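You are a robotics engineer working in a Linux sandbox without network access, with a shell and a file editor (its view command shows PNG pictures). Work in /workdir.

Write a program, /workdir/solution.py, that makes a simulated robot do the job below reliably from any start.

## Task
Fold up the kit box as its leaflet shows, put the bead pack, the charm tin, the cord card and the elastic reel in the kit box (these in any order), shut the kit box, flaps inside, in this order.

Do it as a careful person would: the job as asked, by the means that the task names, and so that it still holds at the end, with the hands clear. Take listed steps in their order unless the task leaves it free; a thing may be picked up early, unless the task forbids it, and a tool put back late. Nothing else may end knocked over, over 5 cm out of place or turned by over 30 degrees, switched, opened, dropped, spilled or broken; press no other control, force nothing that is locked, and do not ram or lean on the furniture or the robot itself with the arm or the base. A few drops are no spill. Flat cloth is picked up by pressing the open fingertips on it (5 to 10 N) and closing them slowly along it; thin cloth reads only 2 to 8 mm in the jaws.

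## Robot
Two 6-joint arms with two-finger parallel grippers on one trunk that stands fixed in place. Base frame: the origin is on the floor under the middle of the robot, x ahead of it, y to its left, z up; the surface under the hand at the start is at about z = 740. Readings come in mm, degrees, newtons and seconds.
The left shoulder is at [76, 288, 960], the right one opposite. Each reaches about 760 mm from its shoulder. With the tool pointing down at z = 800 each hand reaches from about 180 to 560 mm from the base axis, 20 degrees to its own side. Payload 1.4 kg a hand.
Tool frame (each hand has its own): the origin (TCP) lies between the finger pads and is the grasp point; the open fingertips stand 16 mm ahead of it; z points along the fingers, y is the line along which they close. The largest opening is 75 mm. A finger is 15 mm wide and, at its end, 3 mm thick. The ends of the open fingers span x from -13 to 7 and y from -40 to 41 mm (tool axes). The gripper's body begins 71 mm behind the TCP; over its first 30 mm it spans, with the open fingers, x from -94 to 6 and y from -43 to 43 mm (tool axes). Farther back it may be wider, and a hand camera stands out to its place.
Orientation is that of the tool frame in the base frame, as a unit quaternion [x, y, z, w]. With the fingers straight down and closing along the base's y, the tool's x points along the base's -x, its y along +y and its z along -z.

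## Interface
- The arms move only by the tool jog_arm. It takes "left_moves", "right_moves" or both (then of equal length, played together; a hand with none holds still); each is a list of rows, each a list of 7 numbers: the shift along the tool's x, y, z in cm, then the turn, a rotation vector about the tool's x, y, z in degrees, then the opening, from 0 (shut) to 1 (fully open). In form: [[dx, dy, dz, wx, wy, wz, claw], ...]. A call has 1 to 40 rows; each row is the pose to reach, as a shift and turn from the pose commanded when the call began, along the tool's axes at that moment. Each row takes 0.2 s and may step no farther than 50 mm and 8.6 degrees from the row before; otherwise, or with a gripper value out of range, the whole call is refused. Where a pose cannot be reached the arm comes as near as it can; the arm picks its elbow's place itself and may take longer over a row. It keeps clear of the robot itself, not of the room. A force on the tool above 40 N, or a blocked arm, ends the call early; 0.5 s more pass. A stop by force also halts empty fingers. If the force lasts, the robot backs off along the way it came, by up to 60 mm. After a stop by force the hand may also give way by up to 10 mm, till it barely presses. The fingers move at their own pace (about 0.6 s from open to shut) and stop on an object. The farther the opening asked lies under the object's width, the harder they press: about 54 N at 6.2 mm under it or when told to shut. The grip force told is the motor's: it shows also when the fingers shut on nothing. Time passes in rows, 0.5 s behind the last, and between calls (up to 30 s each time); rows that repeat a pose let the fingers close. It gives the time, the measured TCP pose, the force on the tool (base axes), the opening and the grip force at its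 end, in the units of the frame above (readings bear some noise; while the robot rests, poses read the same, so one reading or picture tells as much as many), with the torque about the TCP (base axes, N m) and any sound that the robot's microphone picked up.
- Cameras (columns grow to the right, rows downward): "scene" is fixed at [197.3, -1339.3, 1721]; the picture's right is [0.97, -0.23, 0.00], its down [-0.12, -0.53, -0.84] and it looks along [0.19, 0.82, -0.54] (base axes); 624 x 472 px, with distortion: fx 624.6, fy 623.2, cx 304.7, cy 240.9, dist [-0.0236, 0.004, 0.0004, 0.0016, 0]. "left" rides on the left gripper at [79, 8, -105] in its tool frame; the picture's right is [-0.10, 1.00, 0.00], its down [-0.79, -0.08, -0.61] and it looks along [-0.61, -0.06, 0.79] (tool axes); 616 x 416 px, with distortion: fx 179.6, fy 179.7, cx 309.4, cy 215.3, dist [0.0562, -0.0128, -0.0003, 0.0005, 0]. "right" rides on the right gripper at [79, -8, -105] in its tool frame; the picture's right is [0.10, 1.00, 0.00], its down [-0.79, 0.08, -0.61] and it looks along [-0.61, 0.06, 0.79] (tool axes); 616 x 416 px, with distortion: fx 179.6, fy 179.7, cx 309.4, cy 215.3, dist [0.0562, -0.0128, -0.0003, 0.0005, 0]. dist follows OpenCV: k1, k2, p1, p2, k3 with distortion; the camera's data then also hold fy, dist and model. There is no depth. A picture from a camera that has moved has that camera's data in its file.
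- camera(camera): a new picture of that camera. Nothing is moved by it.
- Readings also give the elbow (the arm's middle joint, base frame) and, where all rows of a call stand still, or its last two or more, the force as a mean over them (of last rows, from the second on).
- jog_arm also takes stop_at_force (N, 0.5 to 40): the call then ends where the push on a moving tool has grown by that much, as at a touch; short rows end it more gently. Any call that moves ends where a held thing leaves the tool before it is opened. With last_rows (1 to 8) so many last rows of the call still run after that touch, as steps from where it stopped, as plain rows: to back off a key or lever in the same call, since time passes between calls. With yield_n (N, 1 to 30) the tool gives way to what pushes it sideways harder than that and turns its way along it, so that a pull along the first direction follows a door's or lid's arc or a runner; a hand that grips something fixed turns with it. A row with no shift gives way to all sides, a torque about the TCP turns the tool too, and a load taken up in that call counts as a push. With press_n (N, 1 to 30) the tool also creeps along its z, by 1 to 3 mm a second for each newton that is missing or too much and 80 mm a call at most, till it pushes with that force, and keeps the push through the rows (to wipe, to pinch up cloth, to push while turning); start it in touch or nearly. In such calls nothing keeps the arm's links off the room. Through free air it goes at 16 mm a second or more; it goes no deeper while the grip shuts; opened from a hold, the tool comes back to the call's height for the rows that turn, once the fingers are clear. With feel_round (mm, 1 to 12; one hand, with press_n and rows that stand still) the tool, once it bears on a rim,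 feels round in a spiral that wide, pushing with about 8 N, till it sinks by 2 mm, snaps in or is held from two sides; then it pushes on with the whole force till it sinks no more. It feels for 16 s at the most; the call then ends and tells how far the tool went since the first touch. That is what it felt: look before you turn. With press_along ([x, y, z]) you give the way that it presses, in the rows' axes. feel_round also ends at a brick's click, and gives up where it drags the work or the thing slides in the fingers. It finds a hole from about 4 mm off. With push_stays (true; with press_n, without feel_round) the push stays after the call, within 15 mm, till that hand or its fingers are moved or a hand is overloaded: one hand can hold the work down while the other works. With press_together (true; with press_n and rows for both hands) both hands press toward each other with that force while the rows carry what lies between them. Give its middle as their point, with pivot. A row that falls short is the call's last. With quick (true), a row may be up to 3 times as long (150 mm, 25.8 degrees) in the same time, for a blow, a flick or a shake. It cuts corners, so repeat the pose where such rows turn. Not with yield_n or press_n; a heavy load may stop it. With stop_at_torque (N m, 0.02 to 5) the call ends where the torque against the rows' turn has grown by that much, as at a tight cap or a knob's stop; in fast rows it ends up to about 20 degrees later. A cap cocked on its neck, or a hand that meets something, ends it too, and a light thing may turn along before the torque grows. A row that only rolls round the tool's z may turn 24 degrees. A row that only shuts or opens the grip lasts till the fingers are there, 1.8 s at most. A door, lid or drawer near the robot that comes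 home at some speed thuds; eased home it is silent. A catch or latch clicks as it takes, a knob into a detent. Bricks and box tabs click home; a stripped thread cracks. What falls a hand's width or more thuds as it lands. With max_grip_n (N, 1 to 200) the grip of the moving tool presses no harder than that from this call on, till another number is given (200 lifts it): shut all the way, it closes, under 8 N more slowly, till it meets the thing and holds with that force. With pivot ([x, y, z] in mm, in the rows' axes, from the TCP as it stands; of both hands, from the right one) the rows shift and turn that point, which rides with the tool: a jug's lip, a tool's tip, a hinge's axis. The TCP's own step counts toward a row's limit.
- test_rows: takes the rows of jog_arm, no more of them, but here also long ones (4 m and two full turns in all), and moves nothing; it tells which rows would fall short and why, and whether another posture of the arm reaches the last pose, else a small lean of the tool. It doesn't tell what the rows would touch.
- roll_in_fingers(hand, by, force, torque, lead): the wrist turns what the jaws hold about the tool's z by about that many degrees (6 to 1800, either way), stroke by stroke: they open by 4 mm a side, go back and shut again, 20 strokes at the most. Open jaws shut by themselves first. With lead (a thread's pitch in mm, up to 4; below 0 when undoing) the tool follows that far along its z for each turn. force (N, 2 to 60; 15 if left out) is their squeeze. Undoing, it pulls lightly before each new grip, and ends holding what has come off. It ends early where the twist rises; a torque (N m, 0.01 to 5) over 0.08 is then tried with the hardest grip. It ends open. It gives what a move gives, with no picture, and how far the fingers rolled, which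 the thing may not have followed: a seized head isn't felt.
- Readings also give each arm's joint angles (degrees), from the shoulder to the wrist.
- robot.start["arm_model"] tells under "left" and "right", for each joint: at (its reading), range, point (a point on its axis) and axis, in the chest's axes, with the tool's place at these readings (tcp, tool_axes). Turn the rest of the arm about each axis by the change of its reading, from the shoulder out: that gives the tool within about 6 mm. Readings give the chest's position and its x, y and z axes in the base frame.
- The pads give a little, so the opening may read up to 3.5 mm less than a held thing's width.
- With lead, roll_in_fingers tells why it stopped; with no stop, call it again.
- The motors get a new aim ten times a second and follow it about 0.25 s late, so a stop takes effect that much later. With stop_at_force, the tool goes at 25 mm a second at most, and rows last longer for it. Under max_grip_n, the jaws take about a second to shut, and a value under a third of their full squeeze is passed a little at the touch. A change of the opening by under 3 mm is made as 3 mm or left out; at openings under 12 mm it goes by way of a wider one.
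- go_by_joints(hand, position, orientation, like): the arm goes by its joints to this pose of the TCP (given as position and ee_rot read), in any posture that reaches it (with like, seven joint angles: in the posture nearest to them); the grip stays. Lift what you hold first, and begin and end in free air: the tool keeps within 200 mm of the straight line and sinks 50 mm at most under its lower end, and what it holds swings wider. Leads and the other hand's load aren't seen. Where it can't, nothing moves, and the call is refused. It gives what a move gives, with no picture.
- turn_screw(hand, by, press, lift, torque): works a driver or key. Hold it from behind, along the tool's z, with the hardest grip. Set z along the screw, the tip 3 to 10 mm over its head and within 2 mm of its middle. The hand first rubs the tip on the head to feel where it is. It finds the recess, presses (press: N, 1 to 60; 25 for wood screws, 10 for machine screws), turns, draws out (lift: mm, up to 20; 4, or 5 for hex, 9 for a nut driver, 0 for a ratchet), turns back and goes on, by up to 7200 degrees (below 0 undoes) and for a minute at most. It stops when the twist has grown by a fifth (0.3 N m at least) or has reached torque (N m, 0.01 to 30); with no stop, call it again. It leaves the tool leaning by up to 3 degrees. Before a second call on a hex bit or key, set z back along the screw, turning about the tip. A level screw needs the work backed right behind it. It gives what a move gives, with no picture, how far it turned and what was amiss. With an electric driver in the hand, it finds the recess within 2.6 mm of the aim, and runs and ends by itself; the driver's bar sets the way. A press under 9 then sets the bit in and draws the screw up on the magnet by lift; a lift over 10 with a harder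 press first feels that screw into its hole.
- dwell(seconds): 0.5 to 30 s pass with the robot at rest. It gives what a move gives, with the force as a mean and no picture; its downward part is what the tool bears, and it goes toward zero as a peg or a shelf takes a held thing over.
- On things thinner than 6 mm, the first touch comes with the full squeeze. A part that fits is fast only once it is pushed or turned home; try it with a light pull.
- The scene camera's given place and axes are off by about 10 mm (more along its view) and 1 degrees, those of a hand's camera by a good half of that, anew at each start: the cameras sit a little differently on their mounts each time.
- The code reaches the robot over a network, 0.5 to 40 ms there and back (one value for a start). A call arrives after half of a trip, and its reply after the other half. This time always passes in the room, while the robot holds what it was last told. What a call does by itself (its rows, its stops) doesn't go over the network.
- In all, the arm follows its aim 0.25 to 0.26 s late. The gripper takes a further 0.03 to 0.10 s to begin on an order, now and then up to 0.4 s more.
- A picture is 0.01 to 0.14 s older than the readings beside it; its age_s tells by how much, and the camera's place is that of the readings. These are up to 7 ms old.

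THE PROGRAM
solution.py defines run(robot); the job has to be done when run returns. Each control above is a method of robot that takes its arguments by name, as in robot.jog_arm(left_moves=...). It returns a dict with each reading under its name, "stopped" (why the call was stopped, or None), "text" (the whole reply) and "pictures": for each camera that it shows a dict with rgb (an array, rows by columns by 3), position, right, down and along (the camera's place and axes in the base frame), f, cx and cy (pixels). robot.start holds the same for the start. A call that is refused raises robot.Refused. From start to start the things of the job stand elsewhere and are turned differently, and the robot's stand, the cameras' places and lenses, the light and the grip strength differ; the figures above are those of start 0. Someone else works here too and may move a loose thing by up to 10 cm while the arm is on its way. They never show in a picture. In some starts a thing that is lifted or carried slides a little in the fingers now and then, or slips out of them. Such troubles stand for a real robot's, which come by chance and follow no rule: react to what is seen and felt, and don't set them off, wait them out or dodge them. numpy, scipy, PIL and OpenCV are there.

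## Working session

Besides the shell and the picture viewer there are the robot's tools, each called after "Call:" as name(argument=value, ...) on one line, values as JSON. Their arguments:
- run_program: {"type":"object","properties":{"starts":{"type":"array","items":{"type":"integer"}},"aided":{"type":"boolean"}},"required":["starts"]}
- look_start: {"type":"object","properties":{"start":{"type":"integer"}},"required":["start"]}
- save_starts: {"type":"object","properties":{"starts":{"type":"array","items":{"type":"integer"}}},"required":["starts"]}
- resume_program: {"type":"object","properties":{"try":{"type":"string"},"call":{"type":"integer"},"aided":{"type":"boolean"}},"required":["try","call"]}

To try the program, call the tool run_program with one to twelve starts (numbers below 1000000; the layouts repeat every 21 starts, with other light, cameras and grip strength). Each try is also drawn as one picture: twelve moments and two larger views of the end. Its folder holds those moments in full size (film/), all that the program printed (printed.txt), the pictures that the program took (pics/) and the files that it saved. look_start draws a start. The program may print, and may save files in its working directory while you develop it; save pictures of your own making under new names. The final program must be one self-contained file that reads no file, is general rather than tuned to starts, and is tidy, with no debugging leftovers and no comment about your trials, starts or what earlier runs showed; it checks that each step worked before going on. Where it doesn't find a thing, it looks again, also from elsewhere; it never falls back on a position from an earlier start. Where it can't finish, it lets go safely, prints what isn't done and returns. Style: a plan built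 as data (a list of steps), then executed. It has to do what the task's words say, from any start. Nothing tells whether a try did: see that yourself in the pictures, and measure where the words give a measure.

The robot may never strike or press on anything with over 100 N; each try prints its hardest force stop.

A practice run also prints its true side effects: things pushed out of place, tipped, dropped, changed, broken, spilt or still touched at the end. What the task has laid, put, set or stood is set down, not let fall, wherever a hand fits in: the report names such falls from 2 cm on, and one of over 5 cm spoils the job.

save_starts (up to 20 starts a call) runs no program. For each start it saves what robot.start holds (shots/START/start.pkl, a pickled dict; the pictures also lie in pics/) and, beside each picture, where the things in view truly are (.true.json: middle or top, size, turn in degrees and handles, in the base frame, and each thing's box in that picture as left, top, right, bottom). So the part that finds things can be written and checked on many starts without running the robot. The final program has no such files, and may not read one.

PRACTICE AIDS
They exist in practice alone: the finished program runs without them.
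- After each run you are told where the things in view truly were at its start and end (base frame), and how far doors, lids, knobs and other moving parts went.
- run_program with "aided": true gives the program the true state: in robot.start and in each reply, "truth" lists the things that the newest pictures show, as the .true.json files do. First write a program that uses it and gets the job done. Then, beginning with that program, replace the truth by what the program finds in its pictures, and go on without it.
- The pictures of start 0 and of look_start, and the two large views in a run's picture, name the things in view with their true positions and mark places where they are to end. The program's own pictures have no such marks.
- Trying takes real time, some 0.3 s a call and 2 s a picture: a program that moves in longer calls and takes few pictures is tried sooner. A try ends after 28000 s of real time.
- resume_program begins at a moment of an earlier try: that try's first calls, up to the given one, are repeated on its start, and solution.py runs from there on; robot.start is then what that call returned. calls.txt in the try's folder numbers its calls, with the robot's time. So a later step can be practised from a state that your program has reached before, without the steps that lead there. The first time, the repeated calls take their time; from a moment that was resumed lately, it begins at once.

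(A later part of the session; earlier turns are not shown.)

```bash
cd /workdir && cat src/d_motion.py dev/x1.py dev/show.py
```

```text
# ---------------------------------------------------------------- moving the soft arms

FRICTION = np.array([0.22, 0.8, 0.55, 0.4, 0.5, 0.35])     # how far each joint trails its command
STIFFNESS = np.array([80.0, 80.0, 80.0, 40.0, 10.0, 10.0])  # N m per radian
PARK = np.array([0.0, 12.0, 108.0, 55.0, 90.0, 0.0])        # joint angles out of the other arm's way


@dataclass
class Arm:
    sent: np.ndarray        # the pose that the robot was last told
    target: np.ndarray      # the joint readings that are wanted
    gap: float
    sliding: np.ndarray = field(default_factory=lambda: np.zeros(6))    # which way each joint last went
    trim: np.ndarray = field(default_factory=lambda: np.zeros(6))       # what is added against sagging
    push: np.ndarray = field(default_factory=lambda: np.zeros(3))       # the force that the tip exerts


class Arms:
    """Moves both tools to true poses, given in a working frame, and lets their tips push."""

    def __init__(self, robot, tracker):
        self.robot, self.tracker, self.reply = robot, tracker, robot.start
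        self.frame, self.heard = np.eye(4), ""
        self.arm = {h: Arm(read_tool(self.reply, h), self.joints(h), min(self.gap(h), OPENING)) for h in HANDS}

    def joints(self, hand):
        return joints_for(hand, read_tool(self.reply, hand))

    def gap(self, hand):
        return self.reply[f"{hand}_finger_gap"]

    def pose(self, hand):
        return inverse(self.frame) @ self.tracker.tool(hand, self.joints(hand))

    def aim(self, hand):
        return inverse(self.frame) @ self.tracker.tool(hand, self.arm[hand].target)

    def tip(self, hand):
        return tip_of(self.pose(hand))

    def push(self, hand):
        return self.frame[:3, :3].T @ self.arm[hand].push

    def go(self, paths, push=None, gap=None, mm=30.0, degrees=6.0, hold=0):
        """Take hands through poses together; hands that are not named keep their pose and push."""
        paths = {h: list(path) if isinstance(path, list) else [path] for h, path in paths.items()}
        count = max(map(len, paths.values()))
        paths = {h: [self.aim(h)] + path + path[-1:] * (count - len(path)) for h, path in paths.items()}
        rows = {h: [] for h in paths}
        for k in range(count):
            n = max(steps_between(path[k], path[k + 1], mm, degrees) for path in paths.values())
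            for h, path in paths.items():
                rows[h] += [self.frame @ blend(path[k], path[k + 1], (i + 1) / n) for i in range(n)]
        self.run({h: self.tracker.joints(h, np.array(poses)) for h, poses in rows.items()}, push, gap, hold)

    def run(self, routes, push=None, gap=None, hold=0):
        """Follow rows of joint angles, leading each joint by its friction and by the load it is to bear."""
        for hand, route in routes.items():
            if joint_slack(route).min() < -7 or (abs(route - np.clip(route, *LIMITS.T)) > 1.5).any():
                raise Failed(f"the {hand} hand cannot reach")
        commands = {}
        for hand, route in routes.items():
            arm, commands[hand] = self.arm[hand], []
            wanted = self.frame[:3, :3] @ (push or {}).get(hand, np.zeros(3))
            for i, q in enumerate(list(route) + [route[-1]] * hold):
                arm.sliding = np.clip(arm.sliding + (q - arm.target) / 0.25, -1, 1)
                arm.target, arm.push = q, wanted if i else (arm.push + wanted) / 2
                T, centres, axes = arm_chain(hand, q)
                torque = (np.cross((tip_of(T) - centres) / 1000, arm.push) * axes).sum(1)
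                command = q + arm.sliding * FRICTION + arm.trim + np.degrees(torque / STIFFNESS)
                command[2] = max(command[2], FOREARM_BEND + 4)
                commands[hand].append(tool_at(hand, np.clip(command, *(LIMITS + (0.5, -0.5)).T)))
            arm.gap = float(np.clip((gap or {}).get(hand, arm.gap), 0, OPENING))
        self.send(commands)

    def send(self, commands):
        """Jog through commanded poses, in calls and steps of the size that the robot takes."""
        def row(hand, T):
            D = inverse(self.arm[hand].sent) @ T
            return [*map(float, D[:3, 3] / 10), *map(float, rotation_vector(D[:3, :3])), self.arm[hand].gap / OPENING]

        hands, todo = list(commands), list(zip(*commands.values()))
        while todo:
            rows, last = [], [self.arm[h].sent for h in hands]
            for poses in todo:
                n = max(steps_between(A, B, 48, 8.4) for A, B in zip(last, poses))
                rows += [[blend(A, B, (i + 1) / n) for A, B in zip(last, poses)] for i in range(n)]
                last = poses
            batch, todo = rows[:40], rows[40:]
            self.reply = self.robot.jog_arm(
                **{f"{h}_moves": [row(h, poses[i]) for poses in batch] for i, h in enumerate(hands)})
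            text, stopped = self.reply["text"], self.reply["stopped"]
            self.heard += "".join(line for line in text.splitlines() if line.startswith("heard"))
            for hand, T in zip(hands, batch[-1]):
                self.arm[hand].sent = read_tool(self.reply, hand) if stopped else T
            if stopped and "left the tool" in stopped:
                done = int(stopped.split("row ")[1].split()[0])
                todo = batch[min(done, len(batch) - 1):] + todo
            elif stopped or "out of reach" in text:
                self.start_over(hands)
                raise Failed(stopped or "a pose was out of reach")

    def start_over(self, hands):
        """Take the present poses as the commanded ones."""
        for hand in hands:
            self.arm[hand] = Arm(read_tool(self.reply, hand), self.joints(hand), self.arm[hand].gap)

    def settle(self, *hands, within=1.5):
        """Trim free hands' commands till their tips are where they are meant to be."""
        for _ in range(3):
            off = [h for h in hands if norm(self.tip(h) - tip_of(self.aim(h))) > within]
            if not off:
                return
            for hand in off:
                arm = self.arm[hand]
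                miss = arm.target - self.joints(hand)
                against = (miss * arm.sliding < 0) & (abs(miss) > 0.12)
                arm.sliding = np.where(against, np.sign(miss), arm.sliding)
                arm.trim = np.clip(arm.trim + np.where(against, 0.0, 0.8 * miss), -1.5, 1.5)
            self.run({h: self.arm[h].target[None] for h in off}, hold=1)

    def rise(self, *hands, height=110.0, gap=None):
        """Lift hands straight up from where they are till their tips are that high over the table."""
        paths = {}
        for hand in hands:
            T = self.pose(hand)
            lift = TABLE + height - apply(self.frame, tip_of(T))[2]
            if lift > 1:
                self.arm[hand].target = self.joints(hand)
                paths[hand] = shift(z=lift) @ T
        if paths:
            self.go(paths, gap=gap)

    def swing(self, stops):
        """Rows of joint angles through stops, along which no tip sinks under its way's ends."""
        rows = {h: [] for h in stops}
        for k in range(len(next(iter(stops.values()))) - 1):
            n = max(int((abs(q[k + 1] - q[k]) / [5, 5, 6, 7, 7, 8]).max()) + 1 for q in stops.values())
            for hand, q in stops.items():
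                low = min(tip_of(tool_at(hand, end))[2] for end in q[k:k + 2])
                for share in np.arange(1, n + 1) / n:
                    T = tool_at(hand, q[k] + share * (q[k + 1] - q[k]))
                    rows[hand].append(shift(z=max(0.0, low - tip_of(T)[2])) @ T)
        return rows

    def travel(self, goals, gap=None):
        """Swing raised hands to far poses (None parks one), round each other if need be."""
        ends = {h: PARK if T is None else self.tracker.joints(h, self.frame @ T) for h, T in goals.items()}
        ways = []
        for detour in ((), *[(h,) for h in goals], tuple(goals)):
            stops = {}
            for hand, end in ends.items():
                now = self.arm[hand].target
                aside = [np.r_[PARK[:5], q[5]] for q in (now, end)] if hand in detour else [now] * 2 * bool(detour)
                stops[hand] = [now, *aside, end]
            rows = self.swing(stops)
            poses = [rows.get(h) or itertools.repeat(tool_at(h, self.arm[h].target)) for h in HANDS]
            ways.append((min(hands_apart(*pair) for pair in zip(*poses)), rows))
            if ways[-1][0] > 25:
                break
        rows = max(ways, key=lambda way: way[0])[1]
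        for hand in goals:
            self.arm[hand].trim = np.zeros(6)
        self.run({h: joints_for(h, np.array(poses)) for h, poses in rows.items()}, gap=gap, hold=1)

    def wait(self, seconds):
        self.reply = self.robot.dwell(seconds=seconds)

    def picture(self, hand):
        return Picture(hand, self.robot.camera(camera=hand)["pictures"][hand], self.tracker.mounts[hand])


import pickle,time
SURVEY=[{'left':((380,230,900),90,10,0,1),'right':((360,-170,900),-90,10,0,-1)},
 {'left':((470,190,850),90,35,15,1),'right':((440,-40,860),-90,35,15,-1)},
 {'left':((400,200,860),170,15,10,-1),'right':((430,-120,850),-170,15,10,1)},
 {'left':((430,170,860),50,10,20,1),'right':((400,-130,880),-50,25,15,-1)}]
def run(robot):
    import functools,builtins;print=functools.partial(builtins.print,file=open('log.txt','w'),flush=True)
    t0=time.time();tr=Tracker(robot.start);A=Arms(robot,tr);LOG=[robot.start];np.set_printoptions(precision=2,suppress=True,linewidth=200);print('wall',t0)
    def res(tag):
        for h in HANDS:
            a=A.arm[h];print(tag,h[0],'tip',A.tip(h)-tip_of(A.aim(h)),'q',A.joints(h)-a.target,'dir',a.sliding)
    for S in SURVEY:
        A.travel({h:reach(S[h][0],attitude(*S[h][1:])) for h in HANDS});res('moved')
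        for h in HANDS: LOG.append((h,A.picture(h).lens,A.reply))
        A.settle(*HANDS);res('settled')
    for d in((30,0,0),(0,30,0),(0,0,-30),(-30,0,0),(0,-30,0),(0,0,30)):
        A.go({h:shift(*d)@A.aim(h) for h in HANDS},mm=10);res('step')
    h='left';T=A.arm[h].sent;r=robot.go_by_joints(hand=h,position=list(map(float,T[:3,3])),orientation=list(map(float,Rotation.from_matrix(T[:3,:3]).as_quat())));A.reply=r;res('resync');print(r['clock'],r['text'][-300:])
    A.go({h:shift(20,0,0)@A.aim(h) for h in HANDS},mm=10);res('step')
    pickle.dump(LOG,open('log.pkl','wb'));print('wall',time.time(),time.time()-t0,A.reply['clock'])
import cv2,numpy as np
def draw(M,t,p,scale=1.5,label=''):
    im=np.ascontiguousarray(p.lens['rgb'][...,::-1]).copy();im[p.hidden]=(im[p.hidden]*.6+[0,0,60]).astype('u1')
    im=cv2.resize(im,None,fx=scale,fy=scale,interpolation=cv2.INTER_CUBIC)
    o,pt,px,n,g,w=t.outline(p,t.panels(),np.ones(len(M.NAMES),bool));m=p.card_edges(px,n,3)
    for a,e in zip(px,m): cv2.circle(im,tuple(((a+.5)*scale*16-8).astype(int)),18,(255,0,0) if abs(e)<1.5 else (0,255,255),-1,16,4)
    cv2.putText(im,label,(4,18),0,.6,(255,255,255),2)
    return im
def load(*names):
    import importlib.util
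    src=''.join(open(f'/workdir/src/{n}').read() for n in names);open('/tmp/part_mod.py','w').write(src)
    import sys;sp=importlib.util.spec_from_file_location('part_mod','/tmp/part_mod.py');M=importlib.util.module_from_spec(sp);sys.modules['part_mod']=M;sp.loader.exec_module(M);return M
```

```bash
cd /workdir/dev && for f in rig3.py ops.py e13.py e16.py; do echo "#### $f"; cat $f; done
```

```text
#### rig3.py
X=[0,-1,0]
def tipof(T): return (T@[0,0,15.5,1])[:3]
class Rig3(Rig2):
    def tip(s,h): return tipof(inv(s.B)@s.true(h))
    def force(s,h):
        "force the hand exerts, from the joints' deflection (box frame)"
        q=s.q(h);T,P,A=chain(h,q);J=np.cross(A,(tipof(T)-P)/1000);tau=np.radians(s.qc[h]-q-s.lean[h]*BAND)*KP
        W=1/(np.radians(BAND)*KP)
        return s.B[:3,:3].T@np.linalg.lstsq(J*W[:,None],tau*W,rcond=None)[0]
    def rebox(s):
        b=s.box;s.B=pose(Rz(b['yaw']),[*b['centre'][:2],740])
    def hold(s,h,x,y,F=18,l=35,az=None):
        az=(180 if h=='left' else 0) if az is None else az
        H=lambda z:hand([x,y,z],lean(l,az),X)
        s.go(**{h:[H(70),H(10)]},claw={h:0});s.go(**{h:H(2)},F={h:[0,0,-F]},mm=5)
    def up(s,h,z=90):
        T=inv(s.B)@s.true(h);s.aim[h]=s.true(h);T[2,3]+=z-tipof(T)[2];s.go(**{h:T})
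    def arc(s,h,o,u,w,R,r,a0,a1,f0,fmax,step=18,tag='',pad=3):
        "push a panel about the hinge through o; u its direction at 0, w at 90 degrees"
        o,u,w=map(np.array,(o,u,w));d=lambda a:u*np.cos(np.radians(a))+w*np.sin(np.radians(a));a=a0;f=f0;stall=0
        for i in range(20):
            b=min(a+step,a1);n=d(b+90)
            s.go(**{h:hand(o+r*d(b)-pad*n,R[:,2],R[:,0])},F={h:f*n},mm=7)
            p=s.tip(h)+pad*n-o;c=np.degrees(np.arctan2(p@w,p@u));c=c+360 if c<-90 else c
            fe=s.force(h)@d(c+90)
            print(f'{tag} aim{b:.0f} got{c:.0f} r{np.hypot(p@w,p@u):.0f} f{f:.1f} fe{fe:.1f}',s.angs())
            stall=stall+1 if c<a+4 and f>=fmax else 0
            f=np.clip(f+(b-c)*np.pi/180*r*.25+.4,0,fmax);a=c
            if a>a1-3 or stall: break
        return a
    def __init__(s,robot):
        super().__init__(robot);s.log={};s.qc={h:s.q(h) for h in HANDS}
        if STATE: s.__dict__.update(pickle.loads(STATE));s.see()
    def play(s,Q,opt={}):
        r=super().play(Q,opt)
        s.log[r['clock']]=pickle.dumps({k:v for k,v in s.__dict__.items() if k not in('robot','r','log')});pickle.dump(s.log,open('state.pkl','wb'));return r
    def mark(s,tag): s.show('== '+tag)
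    def wait(s,t):
        s.r=s.robot.dwell(seconds=t);s.see()
    def angs(s): return ' '.join(f"{''.join(w[0] for w in k.split())}={v:.0f}" for k,v in s.ang.items() if abs(v)>.9)
def about(p,R): return pose(np.eye(3),p)@pose(R,[0,0,0])@pose(np.eye(3),-np.array(p))
cs=lambda a:(np.cos(np.radians(a)),np.sin(np.radians(a)))
#### ops.py
def drag(g,h,goal,at=(0,0),N=6,b=90,l=0,az=0):
    "slide the box to goal (x,y,yaw) under the open fingertips; b: blade direction in box frame"
    g.pic(h);g.rebox();B0=g.B;B1=pose(Rz(goal[2]),[*goal[:2],740]);x=-Rz(b)[:,0]
    H=lambda z:hand([*at,z],lean(l,az),x)
    g.go(**{h:[H(80),H(10)]},claw={h:1});g.go(**{h:H(2)},F={h:[0,0,-N]},mm=5)
    D=inv(B0)@B1;v=(D@H(2)-H(2))[:3,3];v=v/max(np.linalg.norm(v),10)*.55*N
    g.go(**{h:[inv(B0)@between(B0,B1,f)@H(2) for f in np.linspace(0,1,6)[1:]]},F={h:v+[0,0,-N]},mm=8,deg=3,hold=2)
    g.show('dragged',h);g.go(**{h:inv(g.B)@g.true(h)},F={h:[0,0,-2]});g.up(h,70);g.pic(h);g.rebox();print('goal',goal,'got',g.box['centre'],g.box['yaw'])
def front_ear(g,h,s):
    def P(a,dz=0,r=42,z=27,side=84,e=-1,l=10):
        c,n=cs(side);d=np.array([-s*cs(a)[1],e*cs(a)[0],0]);O=np.array([s*(96.5+35*c),e*61,z+dz])
        for b in range(int(a),200,2):
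            x=-np.array([-s*cs(b)[1],e*cs(b)[0],0]);T=hand(O+r*d,-x*cs(l)[1]+[0,0,-cs(l)[0]],x)
            if abs(g.toq(h,g.B@T)[5])<115: return T
    g.go(**{h:P(-5,60)},claw={h:.55});g.go(**{h:P(-5)});g.show('over',h)
    g.go(**{h:P(10)},claw={h:.3});g.go(**{h:P(30)},claw={h:.08},hold=3);g.show('fork',h)
    g.go(**{h:[P(b) for b in np.arange(40,171,10)]},mm=10,deg=8,hold=2);g.show('ear',h)
    g.go(**{h:[P(b) for b in(160,140,120,100,90)]},deg=8);g.show('back',h);g.go(**{h:P(90,50)});g.mark('front ear')
def back_ear(g,h,s):
    c,n=cs(g.ang[h+' side']);u=np.array([0,1,0]);w=np.array([-s,0,0])
    def P(a,r=40,dz=0):
        z=np.interp(a,[25,90],[13,30]);O=np.array([s*(96.5+z*c),61,z+dz]);b=np.interp(a,[0,150],[40,90])
        return hand(O+r*(u*cs(a)[0]+w*cs(a)[1]),lean(22,90-s*90),[-s*cs(b)[0],-cs(b)[1],0])
    g.go(**{h:[P(-45,45,60),P(-45,45)]},claw={h:0})
    for a0,a in((-20,25),(25,80),(80,140),(140,165)):
        g.go(**{h:[P(b) for b in np.linspace(a0,a,6)[1:]]},mm=10,F={h:1.2*(w*cs(a)[0]-u*cs(a)[1])});g.show(f'ear{a}',h)
    g.go(**{h:[P(140),P(115),P(90),P(70),P(70,40,50)]},mm=15);g.mark('back ear')
XF=[-1,0,0]
def side_grip(s,y=15,x=96.5,z=20,b=X): return hand([s*x,y,z],[0,0,-1],b)
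def carry(g,h,T,goal,n=8):
    B0=g.B;B1=pose(Rz(goal[2]),[*goal[:2],740]);up=pose(np.eye(3),[0,0,2])
    g.go(**{h:[inv(B0)@between(B0,B1,f)@up@T for f in np.linspace(0,1,n+1)[1:]]},mm=15,deg=5);g.B=B1;g.go(**{h:T})
def front_path(a,phi,r=24):
    "contact point and its push direction for wall angle a, inner wall turned phi"
    d=lambda t:np.array([0,-cs(t)[0],cs(t)[1]]);n=d(a+phi+90)
    return np.array([35,-64,1.5])+43*d(a)+7*d(a+phi/2)+r*d(a+phi)-3*n,n
def follow(g,h,T):
    "box frame from the hand that grips it at T (box frame)"
    M=g.true(h)@inv(T);yaw=np.degrees(np.arctan2(M[1,0],M[0,0]));p=tipof(g.true(h))-Rz(yaw)@tipof(T)
    g.B=pose(Rz(yaw),[p[0],p[1],740])
def trace(g,h,path,s0,s1,step,f,fmax,holder=None,grip=None,N=18,tag=''):
    "path(s)->(contact point, push direction, hand pose, gap)"
    s=s0;stall=0;T0=None
    for i in range(40):
        b=min(s+step,s1);p,n,T,gap=path(b);n=unit(n+path(s)[1]);kw={h:T};F={h:f*n}
        if holder: kw[holder]=inv(g.B)@g.aim[holder];F[holder]=np.array([-f*n[0]*.5,-f*n[1]*.5,-N])
        g.go(**kw,F=F,claw={h:gap/75},mm=6)
        if holder: follow(g,holder,grip)
        q=(inv(g.B)@g.true(h)@inv(T)@[*p,1])[:3];S=np.arange(s-20,b+25,1.);D=[np.linalg.norm(path(t)[0]-q) for t in S];c=S[np.argmin(D)]
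        print(f'{tag} aim{b:.0f} got{c:.0f} off{q-path(c)[0]} f{f:.1f} g{g.r[h+"_finger_gap"]:.0f}',' '.join(f"{k[0]}{k.split()[-1][0]}={g.ang[k]:.0f}" for k in g.watch),(inv(g.B)@[*g.box['centre'],1])[:3])
        stall=stall+1 if c<s+step/4 and f>=fmax else 0
        f=np.clip(f+(p-q)@n*.25+.2,0,fmax);s=c
        if s>s1-4 or stall>1: break
    return s
def front_path(s,x=10,pitch=15):
    a=min(s,90);phi=s-a;r=np.interp(a,[10,70],[24,31])
    d=lambda t:np.array([0,-cs(t)[0],cs(t)[1]]);n=d(a+phi+90)
    p=np.array([x,-64,1.5])+43*d(a)+7*d(a+phi/2)+r*d(a+phi)-np.interp(a,[10,55],[15,3])*n
    l=np.interp(s,[50,90,135,180,225],[50,35,30,15,0]);gap=max(0,min((phi-10)*1.2,(p[1]-1.5+67.5)/cs(l)[0]+max(0,90-phi)*.5));gap*=gap>12
    R=Ry(-pitch*np.clip((s-50)/80,0,1))@frame(lean(l,270),XF)
    return p,n,hand(p,R[:,2],R[:,0],y=gap/2+1.5,xo=4),gap
def wing_tool(s,a,blade,p,r,y=186,nut=False,side=0):
    w=np.array([s*cs(a)[0],0,cs(a)[1]]);Y=np.array([0,1.,0]);O=np.array([92*s,y,1.5]);out=-w if nut else w
    return hand(O+r*w+side*np.array([-s*cs(a)[1],0,cs(a)[0]]),-(Y*cs(p)[0]+out*cs(p)[1]),-blade*(out*cs(p)[0]-Y*cs(p)[1]))
def truebox(g):
    "true pose of the tray (from the hinge axes), in the rig's frame"
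    t={k['name']:k for k in g.things.values()};c=np.array(t['kit box']['centre'])
    x=unit(t['kit box back wall']['axis']);y=np.array(t['kit box back wall']['pivot'])-np.array(t['kit box front wall']['pivot']);y=unit(y-x*(x@y))
    R=np.c_[x,y,np.cross(x,y)];return inv(g.B)@pose(R,c-R[:,2]*1.5)
CREASE={'right lid wing':([92,186,1.5],[1,0,0],[0,1,0]),'left lid wing':([-92,186,1.5],[-1,0,0],[0,1,0]),'flap':([0,225,1.5],[0,1,0],[1,0,0])}
def fold_tool(name,a,blade,p,r,nut=False,back=0):
    O,u,e=map(np.array,CREASE[name]);w=u*cs(a)[0]+[0,0,cs(a)[1]];out=-w if nut else w;z=-(e*cs(p)[0]+out*cs(p)[1])
    return hand(O+r*w-back*z,z,-blade*(out*cs(p)[0]-e*cs(p)[1]))
BOXPTS=np.array([[x,y,z,1] for x in(-98,98) for y in(-65.5,64) for z in(0,46)]+[[x,219,0,1] for x in(-92,92)]+[[-75,260,0,1],[75,260,0,1]]).T
def place(x,y,yaw,t=0,r=0,z=4):
    M=pose(Rz(yaw)@Rx(t)@Ry(r),[0,0,0])@pose(np.eye(3),[0,60,0]);M[:3,3]+=[x,y,740+z-(M@BOXPTS)[2].min()];return M
class Held:
    "the right hand holds the front wall; the left hand's poses are given in the box's frame"
    def __init__(s,g,G,at,ang): s.g=g;s.G=G;s.at=np.array(at,float);s.ang=ang;s.E=np.eye(4);s.L=inv(place(*at))@g.B@inv(g.B)@g.aim['left']
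    def go(s,Ls,at=None,gap=None,tag='',skip=(),**k):
        g=s.g;Ls=Ls if isinstance(Ls,list) else [Ls];n=1 if at is None else 4;at=s.at if at is None else np.array(at,float);K=[s.L]+Ls;A=[];B=[];worst=(99,'');sl=np.full(6,99.)
        gap=g.claw['left']*75 if gap is None else gap
        for i in range(len(Ls)):
            for j in range(1,n+1):
                f=(i+j/n)/len(Ls);M=inv(g.B)@place(*(s.at*(1-f)+at*f));A.append(M@s.E@between(K[i],K[i+1],j/n));B.append(M@s.G)
                q=ik('left',g.B@A[-1]);m=np.minimum(q-LIM[:,0],LIM[:,1]-q);m[2]=q[2]-BEND-15;sl=np.minimum(sl,m)
            if DRY:
                for f in(.25,.5,.75,1): worst=min(worst,clearance('left',between(K[i],K[i+1],f),gap,s.ang,skip))
        g.go(left=A,**({} if n==1 else dict(right=B)),claw=dict(left=gap/75),**k);s.at=at;s.L=Ls[-1]
        if DRY: print(f'   {tag} slack q{sl.argmin()+1} {sl.min():.0f} clear',worst)
        elif tag:
            D=inv(truebox(g))@inv(g.B)@g.true('left');print(tag,'t',g.r['clock'],'tip err',tipof(D)-tipof(s.L),'g',round(g.r['left_finger_gap']),' '.join(a for a in g.angs().split() if a.split('=')[0] in('bw','l','lf','rlw','llw')))
    def jump(s,L,tag=''):
        g=s.g;M=place(*s.at);a=ik('left',g.aim['left']);b=ik('left',M@L);n=int(abs(b-a).max()/8)+2;P=[fk('left',a+(b-a)*(i+1)/n) for i in range(n)]
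        if DRY: print('   jump',tag,min(clearance('left',inv(M)@T,g.claw['left']*75,s.ang) for T in P))
        g.go(left=[inv(g.B)@T for T in P],deg=8,mm=45);s.L=L
    def put(s,at):
        g=s.g;at=np.array(at,float);P=[place(*(s.at*(1-f)+at*f)) for f in np.linspace(0,1,7)[1:]]
        if DRY: print('   put',min(clearance('left',inv(M)@g.aim['left'],g.claw['left']*75,s.ang) for M in P))
        g.go(right=[inv(g.B)@M@s.G for M in P],mm=15,deg=4);s.at=at;s.L=inv(P[-1])@g.aim['left']
    def fix(s):
        g=s.g;s.E=np.eye(4)
        if not DRY: g.pic('left');s.E=inv(place(*s.at))@g.B@truebox(g);print('fix',s.E[:3,3],rotvec(s.E[:3,:3]))
    def park(s): s.jump(inv(place(*s.at))@hand([400,380,980],lean(30,140),XF),'park')
DRY=False
def fold_flat(H,name,at,fork,nut,at2=None,at3=None,top=135):
    F=lambda a,r=22,back=0:fold_tool(name,a,*fork,r,back=back);N=lambda a,r=32,back=0,out=0:fold_tool(name,(180+a)/2,*nut,r*cs((180-a)/2)[0]-out,True,back);g=H.g
    far=(50,55) if 'left' in name else (35,85) if 'right' in name else (35,35)
    g.claw['left']=.8;H.put(at);H.jump(F(15,75,60) if 'left' in name else F(15,55,30),'near '+name);H.go(F(15,55,30));g.pic('left');H.go([F(15,45),F(15)],tag='over',mm=12);H.go(F(15),gap=0,hold=3,tag='pinched',skip=[name])
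    H.go([F(a) for a in np.linspace(15,top,9)[1:]],at2,hold=2,mm=10,tag='folded',skip=[name]);H.go([F(a) for a in np.linspace(top,top-62,5)[1:]],tag='back',skip=[name]);a=H.ang[name]=top-64
    H.go(F(a),gap=22,hold=1);H.go(F(a,*far),tag='off',mm=15)
    if at3: H.park();H.put(at3)
    H.jump(N(a,back=92,out=10),'round') if 'right' in name else 0;H.jump(N(a,back=65,out=20),'round');g.claw['left']=1;H.go(H.L,hold=2);g.pic('left');H.go([N(a,out=10),N(a)],tag='astride',mm=12)
    for b in(95,120,145,165,180): H.ang[name]=b;H.go(N(b),gap=72*cs((180-b)/2)[1]+3*(b<180),hold=1,tag=f'squeeze{b}',skip=[name,'lid','flap'])
    H.go(N(180),gap=20,hold=1,skip=[name]);H.ang[name]=100;H.go(N(180,out=35,back=60),mm=12,tag='free',skip=[name]);g.pic('left');H.park()
#### e13.py
def run(robot):
    g=Rig3(robot)
    g.go(right=hand([150,-30,120],lean(20,0),X),left=hand([-20,0,60],lean(10,230),X),claw=dict(right=0,left=1))
    P=lambda x,y,z,a=0:hand([x,y,z],lean(0,0),Rz(a)@X)
    g.go(left=P(-20,0,10));g.go(left=P(-20,0,2),F=dict(left=[0,0,-12]),mm=5)
    g.go(left=P(-44,-40,2,8),F=dict(left=[-4,-7,-12]),mm=5,hold=2)
    g.go(left=P(-44,-40,2,8),F=dict(left=[0,0,-3]));g.up('left',50);g.show('up','left');g.rebox()
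    h,s,N='left',-1,8
    def Lh(r,z,phi): 
        T=hand([s*r,0,z],lean(phi,0),X);T[:3,3]+=T[:3,1]*np.sign(T[0,1])*s*2;return T
    g.go(left=[Lh(155,50,0),Lh(150,8,0)],claw=dict(left=0));g.hold('right',45,0,20)
    g.go(**{h:Lh(148,0,0)},F={h:[0,0,-3]},mm=5)
    g.go(**{h:Lh(140,0,0)},F={h:[-3*s,0,-3]},mm=3)
    g.go(**{h:Lh(140,0,0)},F={h:[-N*s,0,-3]},mm=3)
    for a in(10,20,30):
        c,n=np.cos(np.radians(a)),np.sin(np.radians(a));p=min(a/5,4)
        g.go(**{h:Lh(96.5+43*c,43*n,a*.9)},F={h:[-s*(N*c+p*n),0,p*c-N*n]},mm=4,deg=5);g.show(f'up{a}',h)
    g.go(**{h:[Lh(152,20,20),Lh(152,4,-35)]})
    R=frame(lean(35,180),X)
    g.go(left=hand([-131,0,2],R[:,2],X),mm=6)
    g.arc('left',[-96.5,0,1],[-1,0,0],[0,0,1],R,31,10,143,3,7,step=25,tag='L')
    g.up('left',70);g.mark('left up')
    g.up('right',80)
    g.go(right=[hand([165,0,80],lean(35,0),X),hand([160,0,8],lean(35,0),X)])
    def pinch(a,z=25,roll=10):
        M=pose(np.eye(3),[-96.5,0,1])@pose(Ry(-a),[0,0,0]);return M@hand([0,0,z],[0,0,-1],X)
    g.go(left=pinch(10,70),claw=dict(left=.5));g.go(left=pinch(10,18));g.go(left=pinch(10,18),claw=dict(left=0),hold=4);g.show('pinched','left')
    for a in(20,30,40):
        g.go(left=pinch(a,18));g.show(f'tilt{a}','left')
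    g.pic('right')
    g.go(right=hand([125,0,3],lean(35,0),X),mm=10);g.show('under','right')
    g.go(left=pinch(15,18));g.show('down','left','right')
    g.go(left=pinch(15,18),claw=dict(left=.5),hold=2);g.go(left=pinch(15,80));g.show('off','right');g.rebox()
    g.hold('left',-35,0,20,l=30);g.show('held','right')
    g.arc('right',[96.5,0,1],[1,0,0],[0,0,1],frame(lean(35,0),X),31,10,143,3,7,step=25,tag='R')
    g.wait(5);g.show('waited')
    g.up('right',70);g.mark('right up');g.pic('left','right')
#### e16.py
def about(p,R): return pose(np.eye(3),p)@pose(R,[0,0,0])@pose(np.eye(3),-np.array(p))
def run(robot):
    g=Rig3(robot)
    R=frame(lean(35,180),X)
    g.arc('left',[-96.5,0,1],[-1,0,0],[0,0,1],R,31,140,150,12,12,step=20,tag='L');g.wait(10);g.show('waited')
    g.up('left',70);g.mark('left up')
    g.up('right',50)
    g.hold('right',112,0,15,l=40)
    def pinch(a,z=22):
        p=(about([96.5,0,1],Ry(a))@[-96.5,0,1,1])[:3]
        return pose(Ry(-12+a*.5),p)@hand([0,10,z],[0,0,-1],X)
    g.go(left=pinch(0,70),claw=dict(left=.5));g.go(left=pinch(0));g.go(left=pinch(0),claw=dict(left=0),hold=4);g.show('pinched','left')
    for a in(15,30,40):
        g.go(left=pinch(a));g.show(f'tilt{a}','left')
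    g.pic('right')
    g.go(left=[pinch(a) for a in(30,20,14)]);g.show('down','left','right')
    g.up('right',40);g.go(left=pinch(0));g.show('down','left')
    g.go(left=pinch(0),claw=dict(left=.5),hold=2);g.go(left=pinch(0,80));g.show('off','right')
    g.hold('left',-30,0,20,l=30);g.show('held','right');g.rebox()
    R=frame(lean(35,0),X)
    g.go(right=[hand([160,0,40],R[:,2],X),hand([155,0,4],R[:,2],X)]);g.go(right=hand([131,0,2],R[:,2],X),mm=6)
    g.arc('right',[96.5,0,1],[1,0,0],[0,0,1],R,31,10,143,3,7,step=25,tag='R')
    g.arc('right',[96.5,0,1],[1,0,0],[0,0,1],R,31,140,160,17,17,step=20,tag='R')
    g.up('right',70);g.mark('right up');g.pic('left','right')
```

```bash
cd /workdir/dev && for f in e17.py e18.py e19.py e20.py e21.py e22.py e23.py e24.py e31.py e35.py e38.py e39.py mk.py; do echo "#### $f"; cat $f; done
```

```text
#### e17.py
def run(robot):
    g=Rig3(robot)
    R=frame(lean(35,0),X)
    g.go(right=[hand([130,0,70],R[:,2],X),hand([118,0,30],R[:,2],X)])
    g.arc('right',[96.5,0,1],[1,0,0],[0,0,1],R,33,70,143,2,7,step=13,tag='R')
    g.arc('right',[96.5,0,1],[1,0,0],[0,0,1],R,31,140,162,16,20,step=10,tag='R')
    g.go(right=[hand([85,0,35],R[:,2],X),hand([110,0,45],R[:,2],X),hand([120,0,80],R[:,2],X)]);g.mark('right up')
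    for h,o,s in[('right','left',1),('left','right',-1)]:
        if s<0: g.hold(o,30,0,12,l=32)
        R=frame(lean(25,0 if s>0 else 180),[s,0,0])
        for e,top in((-1,150),(1,170)):
            c,n=cs(g.ang[h+' side']);O=np.array([s*(96.5+28*c),e*61,1+28*n]);u=np.array([0,e,0]);w=np.array([-s*n,0,c])
            P=lambda a,r=40,dz=0:hand(O+r*(u*cs(a)[0]+w*cs(a)[1])+[0,0,dz],R[:,2],R[:,0])
            g.go(**{h:[P(-50,42,50),P(-50,42)]})
            for a in(30,70,110,top):
                g.go(**{h:[P(b) for b in np.linspace(a-30,a,4)]},mm=10,F={h:1.2*(w*cs(a)[0]-u*cs(a)[1])});g.show(f'ear{a}',h)
            g.go(**{h:[P(top-20),P(top-45),P(top-75),P(top-75,40,50)]},mm=15);g.mark('ear')
        if s>0: g.up(o,80)
    g.pic('left','right')
#### e18.py
def run(robot):
    g=Rig3(robot)
    for h,o,s in[('right','left',1),('left','right',-1)]:
        if s<0: g.hold(o,25,-15,12,l=30);g.rebox()
        for e,top in((-1,170),(1,170)):
            R=frame(lean(30,0 if s>0 else 180),[-s*.7,-.7,0] if e<0 else X)
            c,n=cs(g.ang[h+' side']);u=np.array([0,e,0]);w=np.array([-s,0,0])
            def P(a,r=40,dz=0):
                z=np.interp(a,[25,90],[10,32]);O=np.array([s*(96.5+z*c),e*61,z+dz])
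                return hand(O+r*(u*cs(a)[0]+w*cs(a)[1]),R[:,2],R[:,0])
            g.go(**{h:[P(-45,45,60),P(-45,45)]})
            for a0,a in((-20,25),(25,50),(50,80),(80,120),(120,top)):
                g.go(**{h:[P(b) for b in np.linspace(a0,a,5)[1:]]},mm=10,F={h:1.2*(w*cs(a)[0]-u*cs(a)[1])});g.show(f'ear{a}',h)
            g.go(**{h:[P(top-20),P(top-45),P(top-75),P(top-75,40,50)]},mm=15);g.mark('ear')
        if s>0: g.up(o,80)
    g.pic('left','right')
#### e19.py
def run(robot):
    g=Rig3(robot)
    g.up('left',30);g.hold('left',-50,-10,14,l=25)
    for h,o,s in[('right','left',1),('left','right',-1)]:
        if s<0: g.hold(o,50,-10,14,l=25)
        g.pic(o);g.rebox()
        def P(a,dz=0,r=42,z=27,side=84,e=-1):
            c,n=cs(side);d=np.array([-s*cs(a)[1],e*cs(a)[0],0]);O=np.array([s*(96.5+35*c),e*61,z+dz])
            for b in range(int(a),200,2):
                x=-np.array([-s*cs(b)[1],e*cs(b)[0],0]);T=hand(O+r*d,[0,0,-1],x)
                if abs(g.toq(h,g.B@T)[5])<115: return T
        g.go(**{h:P(-5,60)},claw={h:.55});g.go(**{h:P(-5)});g.show('over',h);print(g.q(h))
        g.go(**{h:P(10)},claw={h:.3});g.go(**{h:P(30)},claw={h:.07},hold=3);g.show('fork',h)
        for a in(60,90,120,150,165,175):
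            g.go(**{h:[P(b) for b in np.linspace(a-15,a,3)]},mm=10,deg=8);g.show(f'ear{a}',h)
        g.pic(h)
        g.go(**{h:[P(b) for b in(160,140,120,100,90)]},deg=8);g.show('back',h);g.go(**{h:P(90,50)});g.mark('front ear')
        R=frame(lean(25,0 if s>0 else 180),X);e=1
        c,n=cs(g.ang[h+' side']);u=np.array([0,e,0]);w=np.array([-s,0,0])
        def P(a,r=40,dz=0):
            z=np.interp(a,[25,90],[13,30]);O=np.array([s*(96.5+z*c),e*61,z+dz])
            return hand(O+r*(u*cs(a)[0]+w*cs(a)[1]),R[:,2],R[:,0])
        g.go(**{h:[P(-45,45,60),P(-45,45)]})
        for a0,a in((-20,25),(25,50),(50,80),(80,120),(120,150),(150,162)):
            g.go(**{h:[P(b) for b in np.linspace(a0,a,5)[1:]]},mm=10,F={h:1.2*(w*cs(a)[0]-u*cs(a)[1])});g.show(f'ear{a}',h)
        g.go(**{h:[P(140),P(115),P(90),P(70),P(70,40,50)]},mm=15);g.mark('ear')
        if s>0: g.up(o,80)
    g.wait(10);g.mark('end')
    g.pic('left','right')
#### e20.py
def run(robot):
    g=Rig3(robot)
    g.up('left',70);g.go(right=hand([160,-30,120],lean(30,0),X))
    drag(g,'left',(415,60,-70),at=(-10,0))
    drag(g,'left',(410,60,-90),at=(-10,0))
    g.hold('left',-50,-10,14,l=25)
    for h,o,s in[('right','left',1),('left','right',-1)]:
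        if s<0: g.hold(o,50,-10,14,l=25)
        g.pic(o);g.rebox()
        front_ear(g,h,s);back_ear(g,h,s)
        g.up(o,80)
    g.wait(10);g.pic('left','right');g.mark('end')
#### e21.py
def run(robot):
    g=Rig3(robot);g.pic('left');g.rebox()
    g.go(right=side_grip(1,0,108,75),left=side_grip(-1,15,103,75),claw=dict(left=.6,right=.6))
    g.go(right=side_grip(1,0,108,22),left=side_grip(-1,15,103,20))
    g.go(right=side_grip(1,0,95,22),left=side_grip(-1,15,96,20),claw=dict(left=.1,right=.1),hold=3);g.show('straight','left','right')
    g.go(left=side_grip(-1),claw=dict(left=0),hold=3)
    g.go(right=side_grip(1,0,95,22),claw=dict(right=.25),hold=2);g.go(right=[side_grip(1,0,95,90),hand([230,-60,140],lean(20,0),X)]);g.show('released','left')
    T=side_grip(-1);carry(g,'left',T,(420,105,-10));g.pic('left');g.show('carried','left')
    K=inv(pose(Rz(g.box['yaw']),[*g.box['centre'][:2],740]))@g.B;g.rebox();T=K@T
    H=lambda p,l,gap=0:hand(p,lean(l,270),XF,y=gap/2+1.5)
    g.go(left=about([0,260,0],Rx(-4.5))@T,right=H([35,-185,60],55),claw=dict(right=0));g.go(right=H([35,-170,7],55));g.pic('right');g.show('lifted','left','right')
    g.go(right=H([35,-145,6],55),mm=8);g.go(left=T,F=dict(left=[0,0,-10]),mm=5,hold=2);g.show('lowered','left','right');g.mark('under')
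    for a in(25,38,50,65,80,92):
        p,n=front_path(a,0)
        if a<50: p=np.array([35,-64-91*cs(a)[0],1.5+91*cs(a)[1]])+[0,13,-18]
        g.go(right=H(p,np.interp(a,[50,90],[55,35])),F=dict(right=2.5*n),mm=7);g.show(f'wall{a}','right')
    g.pic('left','right');g.mark('wall up')
    for phi in(20,40,60,80,100,120,140,160,175):
        p,n=front_path(90,phi);l=np.interp(phi,[0,45,90,135],[35,30,15,0]);gap=min(phi*1.2,(p[1]-1.5+67.5)/cs(l)[0]+max(0,90-phi)*.5)
        g.go(right=H(p,l,gap),F=dict(right=5*n*(1 if phi<110 else np.array([1,.3,1]))),claw=dict(right=gap/75),mm=4,hold=1);g.show(f'roll{phi}','right')
        if phi in(80,140): g.pic('left')
    g.go(right=hand([35,-59.5,20],[0,0,-1],XF),claw=dict(right=0),hold=5);g.show('squeezed','right');g.pic('left','right');g.mark('squeezed')
    g.go(right=hand([35,-59.5,20],[0,0,-1],XF),claw=dict(right=.5),hold=5);g.show('opened','right');g.pic('left','right')
#### e22.py
def run(robot):
    g=Rig3(robot);g.pic('left');g.watch=['front wall','wall top','inner wall','right side']
    g.rebox();T=inv(g.B)@g.aim['left'];carry(g,'left',T,(405,90,-10));g.pic('left');g.rebox();G=inv(g.B)@g.true('left');T=inv(g.B)@g.aim['left']
    H=lambda p,l,gap=0:hand(p,lean(l,270),XF,y=gap/2+1.5)
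    g.go(left=about([0,260,0],Rx(-5.5))@T,right=H([10,-175,60],50),claw=dict(right=0));g.go(right=H([10,-168,9],50));g.show('lifted','left','right')
    g.go(right=H([10,-140,8],50),mm=8);g.go(left=T,right=H([10,-140,8],50),F=dict(left=[0,-2,-6],right=[0,2,2]),mm=5,hold=2);g.show('lowered','left','right')
    follow(g,'left',G)
    s=trace(g,'right',front_path,12,90,13,2.5,6,'left',G,tag='wall');g.mark('wall up')
    s=trace(g,'right',front_path,s,250,14,4,10,'left',G,tag='roll');g.pic('left');g.mark('rolled')
    R=Ry(-15)@frame([0,0,-1],XF);Q=hand([10,-60,15],R[:,2],R[:,0],xo=4)
    g.go(right=Q,claw=dict(right=0),hold=5);g.show('squeezed','right');g.pic('left','right');g.mark('squeezed')
    g.go(right=Q,claw=dict(right=.5),hold=5);g.show('opened','right');g.pic('left','right')
#### e23.py
def run(robot):
    g=Rig3(robot)
    R=Ry(-15)@frame([0,0,-1],XF);Q=lambda gap,z:hand([10,-66+gap/2,z],R[:,2],R[:,0],xo=4)
    for gap,z,f in((20,24,8),(15,21,8),(12,20,10),(12,17,14)):
        g.go(right=Q(gap,z),F=dict(right=[0,0,-f]),claw=dict(right=gap/75),hold=2,mm=4);g.show(f'sq{gap}','right');print(g.r['right_grasp_force'])
    for N,z,f in((8,15,18),(15,12,25),(30,10,30)):
        g.go(right=Q(9,z),F=dict(right=[0,0,-f]),claw=dict(right=0),hold=6,mm=4,opt=dict(max_grip_n=N));g.show(f'N{N}','right');print(g.r['right_grasp_force'])
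    g.pic('left')
    g.go(right=Q(9,20),claw=dict(right=.5),hold=5);g.show('opened','right');g.pic('left','right')
#### e24.py
def run(robot):
    g=Rig3(robot);g.rebox()
    T=inv(g.B)@g.true('left');g.go(left=T,claw=dict(left=.3),hold=3,opt=dict(max_grip_n=200));g.up('left',90);g.go(left=hand([-60,150,130],lean(20,90),XF));g.pic('left');g.show('free','right')
    g.up('right',70)
    R=Ry(-15)@frame(lean(10,270),XF);Q=lambda z:hand([10,-60.5,z],R[:,2],R[:,0],xo=4)
    g.go(right=Q(65),claw=dict(right=0),hold=2);g.go(right=Q(49),mm=5)
    for f in(3,7,14,22,30):
        g.go(right=Q(47),F=dict(right=[0,0,-f]),hold=3);g.show(f'press{f}','right')
    g.up('right',80);g.pic('right','left');g.show('off');g.wait(20);g.show('later')
#### e31.py
def run(robot):
    g=Rig3(robot);g.pic('left');g.rebox()
    def P(b,l,ln,r,off=0):
        p=(placed('lid',{'back wall':b,'lid':l})@[0,107+r,-off,1])[:3];return hand(p,lean(ln,90),X,xo=7)
    def rep(t):
        g.pic('left') if not DRY else 0;print(t,'tip',g.tip('left'),'R',g.tip('right'),' '.join(a for a in g.angs().split() if a.split('=')[0] in('bw','l','lf','rlw','llw','rbe','lbe','fw','rs','ls')),(inv(g.B)@[*g.box['centre'],1])[:3],g.box['yaw'],g.box['tilt'])
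    g.go(right=inv(g.B)@g.true('right'),claw=dict(right=.4),hold=2);g.up('right',75);g.pic('left');g.rebox()
    Q=lambda z,y=-42:hand([0,y,z],lean(60,270),XF,y=0)
    g.go(right=Q(70),claw=dict(right=0),hold=2);g.go(right=Q(50),mm=6);g.go(right=Q(43),F=dict(right=[0,1,-12]),hold=2);rep('holder');g.pic('right')
    g.go(left=P(16,27,56,150,20),claw=dict(left=.7));g.go(left=P(16,27,55,60,9),mm=12);rep('behind')
    for b,l,ln,r in((30,32,52,58),(45,36,48,58),(60,40,42,58),(75,42,38,60),(88,42,35,62),(91,50,35,64),(91,58,35,66),(91,66,35,68),(91,72,35,68)):
        a=b+l-90;g.go(left=P(b,l,ln,r),right=Q(43),mm=8,F=dict(left=[0,-2.5*cs(a)[0],-2.5*cs(a)[1]],right=[0,2.5,-12]));rep(f'push {b} {l}')
    g.pic('right');g.mark('entering')
    g.go(right=Q(50),hold=1);g.go(right=[Q(56,-80),hand([0,-85,25],lean(40,270),XF)],mm=10);g.go(right=hand([0,-68,25],lean(40,270),XF),mm=6);rep('backstop');g.pic('right')
    for l in(78,84,90):
        g.go(left=P(91,l,35,68),mm=5,F=dict(left=[0,-1.5,-3.5]));rep(f'push {l}')
    for f in(7,12,18):
        g.go(left=P(90,90,35,68),F=dict(left=[0,-1,-f]),hold=3);rep(f'press {f}')
    g.pic('right');g.mark('pressed')
    g.go(left=P(90,90,35,68,20),mm=4);rep('easing');g.up('left',110);rep('off');g.wait(10);rep('later');g.pic('right')
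#### e35.py
def run(robot):
    g=Rig3(robot);g.pic('left');g.rebox()
    def P(b,l,ln,r,off=0):
        p=(placed('lid',{'back wall':b,'lid':l})@[0,107+r,-off,1])[:3];return hand(p,lean(ln,90),X,xo=7)
    def rep(t):
        g.pic('right') if not DRY else 0;print(t,'L',g.tip('left'),'R',g.tip('right'),F['left'],F['right'],' '.join(a for a in g.angs().split() if a.split('=')[0] in('bw','l','lf','llw')),(inv(g.B)@[*g.box['centre'],1])[:3],g.box['yaw'],g.box['tilt'])
    F={h:np.zeros(3) for h in HANDS}
    def servo(n=1,k=.15,**G):
        for i in range(n):
            g.go(**G,F=F,mm=5)
            for h in G: F[h]=np.clip(F[h]+k*(tipof(G[h])-g.tip(h))*[.3,1,1],-12,12)
    RR=frame(lean(60,270),XF)@Ry(-22);Q=lambda z,y=-45:hand([0,y,z],RR[:,2],RR[:,0],xo=7)
    g.go(left=[P(40,0,50,190,30)],claw=dict(left=.7))
    g.go(right=Q(70),claw=dict(right=0),hold=2);g.go(right=Q(50),mm=6);g.go(right=Q(43),F=dict(right=[0,1,-12]),hold=2)
    g.go(left=P(42,0,56,40,12),mm=12)
    for b,l,ln,r in((55,5,50,40),(72,10,45,40),(88,20,38,40),(91,40,35,40),(91,50,35,42),(91,58,35,44)):
        a=b+l-90;F['left']=np.array([0,-2.5*cs(a)[0],-3*cs(a)[1]]);g.go(left=P(b,l,ln,r),right=Q(43),mm=8,F=dict(left=F['left'],right=[0,2.5,-12]))
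    rep('pushed');F['left']=np.array([0,-.5,-3.5]);servo(2,left=P(90,58,35,44));rep('eased');g.mark('entering')
    def Fp(sg,f,r,off=0,b=90):
        M=placed('flap',{'back wall':b,'lid':180-b-sg,'flap':f});return hand((M@[0,225+r,-off,1])[:3],RR[:,2],RR[:,0],xo=7)
    g.go(right=Q(48),hold=1);g.go(right=[Q(58,-95),Q(125,-105)],mm=12);g.pic('right');g.rebox();sg=180-g.ang['lid']-g.ang['back wall'];f0=g.ang['lid flap']
    if DRY: sg=30
    L=inv(g.B)@g.true('left');r=np.hypot(*(tipof(L)[1:]-[64,44.5]));print('r',r)
    servo(2,right=Fp(sg,f0,20,14),left=L);rep('at flap');g.mark('at flap')
    ds=df=0
    for s,f in((sg,f0+4),(28,62),(26,74),(24,85),(22,94),(21,100),(20,101),(17,101),(14,100),(11,98)):
        for i in range(2):
            servo(1,left=about([0,64,44.5],Rx(sg-s-ds))@L,right=Fp(s+ds,f+df,20));g.pic('right')
            a=g.ang;s1=180-a['lid']-a['back wall']
            if s1>50 and not DRY: print('sprang open');return
            if i and not DRY: df+=np.clip(.6*(f-a['lid flap']),-5,5);ds+=np.clip(.5*(s-s1),-2,2)
        rep(f'tuck {s:.0f} {f:.0f} ({ds:.0f} {df:.0f})')
        if s==21: g.mark('tucking')
    g.mark('in')
    p=g.tip('right');g.go(right=Q(p[2]+3,p[1]-8),hold=1);rep('ease');g.go(right=[Q(60,-75),Q(90,-75)],mm=8);rep('out')
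    RR=frame(lean(35,270),XF)@Ry(-15)
    g.go(right=Q(90,-35))
    for z,f in((60,3),(52,5),(45,8),(45,14)):
        g.go(right=Q(z,-38),F=dict(right=[0,-1,-f]),hold=3,mm=5);rep(f'press {f}')
    g.mark('pressed')
    g.up('left',110);rep('left off');g.up('right',100);rep('right off');g.wait(20);rep('later');g.wait(30);rep('later');g.pic('left')
#### e38.py
def run(robot):
    t0=time.time();g=Rig3(robot)
    def P(b,l,ln,r,off=0):
        p=(placed('lid',{'back wall':b,'lid':l})@[0,107+r,-off,1])[:3];return hand(p,lean(ln,90),X,xo=7)
    def rep(t):
        t1=time.time();print(t,f'w{t1-t0:.0f}','L',g.tip('left'),'R',g.tip('right'),F['left'],F['right'],' '.join(a for a in g.angs().split() if a.split('=')[0] in('bw','l','lf')),(inv(g.B)@[*g.box['centre'],1])[:2],g.box['yaw'],g.box['tilt'] or '')
    F={h:np.zeros(3) for h in HANDS}
    def servo(n=1,k=.17,**G):
        for i in range(n):
            g.go(**G,F=F,mm=5,hold=1)
            for h in G: F[h]=np.clip(F[h]+k*(tipof(G[h])-g.tip(h))*[.3,1,1.5],-12,12)
    RR=frame(lean(60,270),XF)@Ry(-22);Q=lambda z,y=-45:hand([0,y,z],RR[:,2],RR[:,0],xo=7)
    F['left']=np.array([0,-1.2,-2.]);servo(2,left=P(90,63,35,54));rep('eased')
    F['right']=np.array([0,0,1.5]);servo(2,right=Q(53));rep('lifted')
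    g.go(right=[Q(60,-75),Q(66,-100)],mm=10,F=F);g.pic('right');rep('left it');g.rebox()
    RR=frame(lean(13,270),XF)@Ry(-15)
    L=inv(g.B)@g.true('left');sg=180-g.ang['lid']-g.ang['back wall']
    LL=lambda s:about([0,64,44.5],Rx(sg-s))@L
    servo(3,right=Q(59,-94),left=LL(20));g.pic('right');rep('behind');g.mark('behind')
    for y,z,s in((-78,59,20),(-72,56,20),(-66,53,21),(-60,51,22),(-55,50,22),(-53,49.5,22),(-53,49.5,22),(-53,49.5,21)):
        servo(1,right=Q(z,y),left=LL(s));g.pic('right');rep(f'sweep {y}')
    if g.ang['lid flap']<92 and not DRY: return
    g.mark('swept')
    for s in(18,14,11):
        servo(1,right=Q(50,-54),left=LL(s));g.pic('right');rep(f'down {s}')
    g.mark('in')
    F['right'][1]=0;servo(1,right=Q(53,-72));g.pic('right');rep('back')
    if g.ang['lid flap']<75 and not DRY: return
    for s in(5,0): servo(1,left=LL(s));rep(f'down {s}')
    F['left']=np.array([0,-3,-12.]);g.go(left=LL(0),F=F,hold=4);g.pic('right');rep('pressed')
    F['left']=np.zeros(3);g.go(left=LL(0),F=F,hold=2);g.up('left',110);g.pic('right');rep('left off');g.wait(10);g.pic('right');rep('later');g.mark('end')
#### e39.py
def run(robot):
    t0=time.time();g=Rig3(robot)
    def rep(t):
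        t1=time.time();print(t,f'w{t1-t0:.0f}','L',g.tip('left'),'R',g.tip('right'),F['left'],F['right'],' '.join(a for a in g.angs().split() if a.split('=')[0] in('bw','l','lf')),(inv(g.B)@[*g.box['centre'],1])[:2],g.box['yaw'],g.box['tilt'] or '')
    F={'left':np.array([0,-2.2,-5.2]),'right':np.array([-1.1,5.5,4.1])}
    def servo(n=1,k=.2,**G):
        for i in range(n):
            g.go(**G,F=F,mm=5)
            for h in G: F[h]=np.clip(F[h]+k*(tipof(G[h])-g.tip(h))*[.3,1,1.5],-14,14)
    RR=frame(lean(13,270),XF)@Ry(-15);Q=lambda z,y=-45:hand([4,y,z],RR[:,2],RR[:,0],xo=7)
    L=inv(g.B)@g.true('left');sg=26
    LL=lambda s:about([0,64,44.5],Rx(sg-s))@L
    servo(3,right=Q(51,-49),left=LL(21));g.pic('right');rep('further')
    for s in(17,13,10,10):
        servo(1,right=Q(51,-51),left=LL(s));g.pic('right');rep(f'down {s}')
    g.mark('in')
    if 180-g.ang['lid']-g.ang['back wall']>15 and not DRY: return
    F['right'][1]=0;servo(1,right=Q(54,-72));g.pic('right');rep('back')
    if g.ang['lid flap']<75 and not DRY: return
    for s in(3,): servo(1,left=LL(s));rep(f'down {s}')
    F['left']=np.array([0,-3,-13.]);g.go(left=LL(0),F=F,hold=3);g.pic('right');rep('pressed')
    F['left']=np.zeros(3);g.go(left=LL(0),F=F,hold=1);g.up('left',110);g.pic('right');rep('left off');g.wait(5);g.pic('right');rep('later');g.mark('end')
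#### mk.py
"mk.py exp.py [run-number call]: build an experiment, with the rig's state at that call of an earlier run"
import sys,glob,pickle
src=''.join(open(f'/workdir/dev/{f}').read() for f in('lib1.py','rig2.py','rig3.py','model.py','ops.py',sys.argv[1]))
st=None
if len(sys.argv)>2:
    d=glob.glob(f'/workdir/runs/{int(sys.argv[2]):03d}_*')[0]
    t=float([l for l in open(d+'/calls.txt') if l.split()[0]==sys.argv[3]][0].split()[1])
    S=pickle.load(open(d+'/state.pkl','rb'));k=min(S,key=lambda c:abs(c-t));print('state at',k,'for',t,d);st=S[k]
open('/workdir/solution.py','w').write(src+f'\nSTATE={st!r}\n')
```

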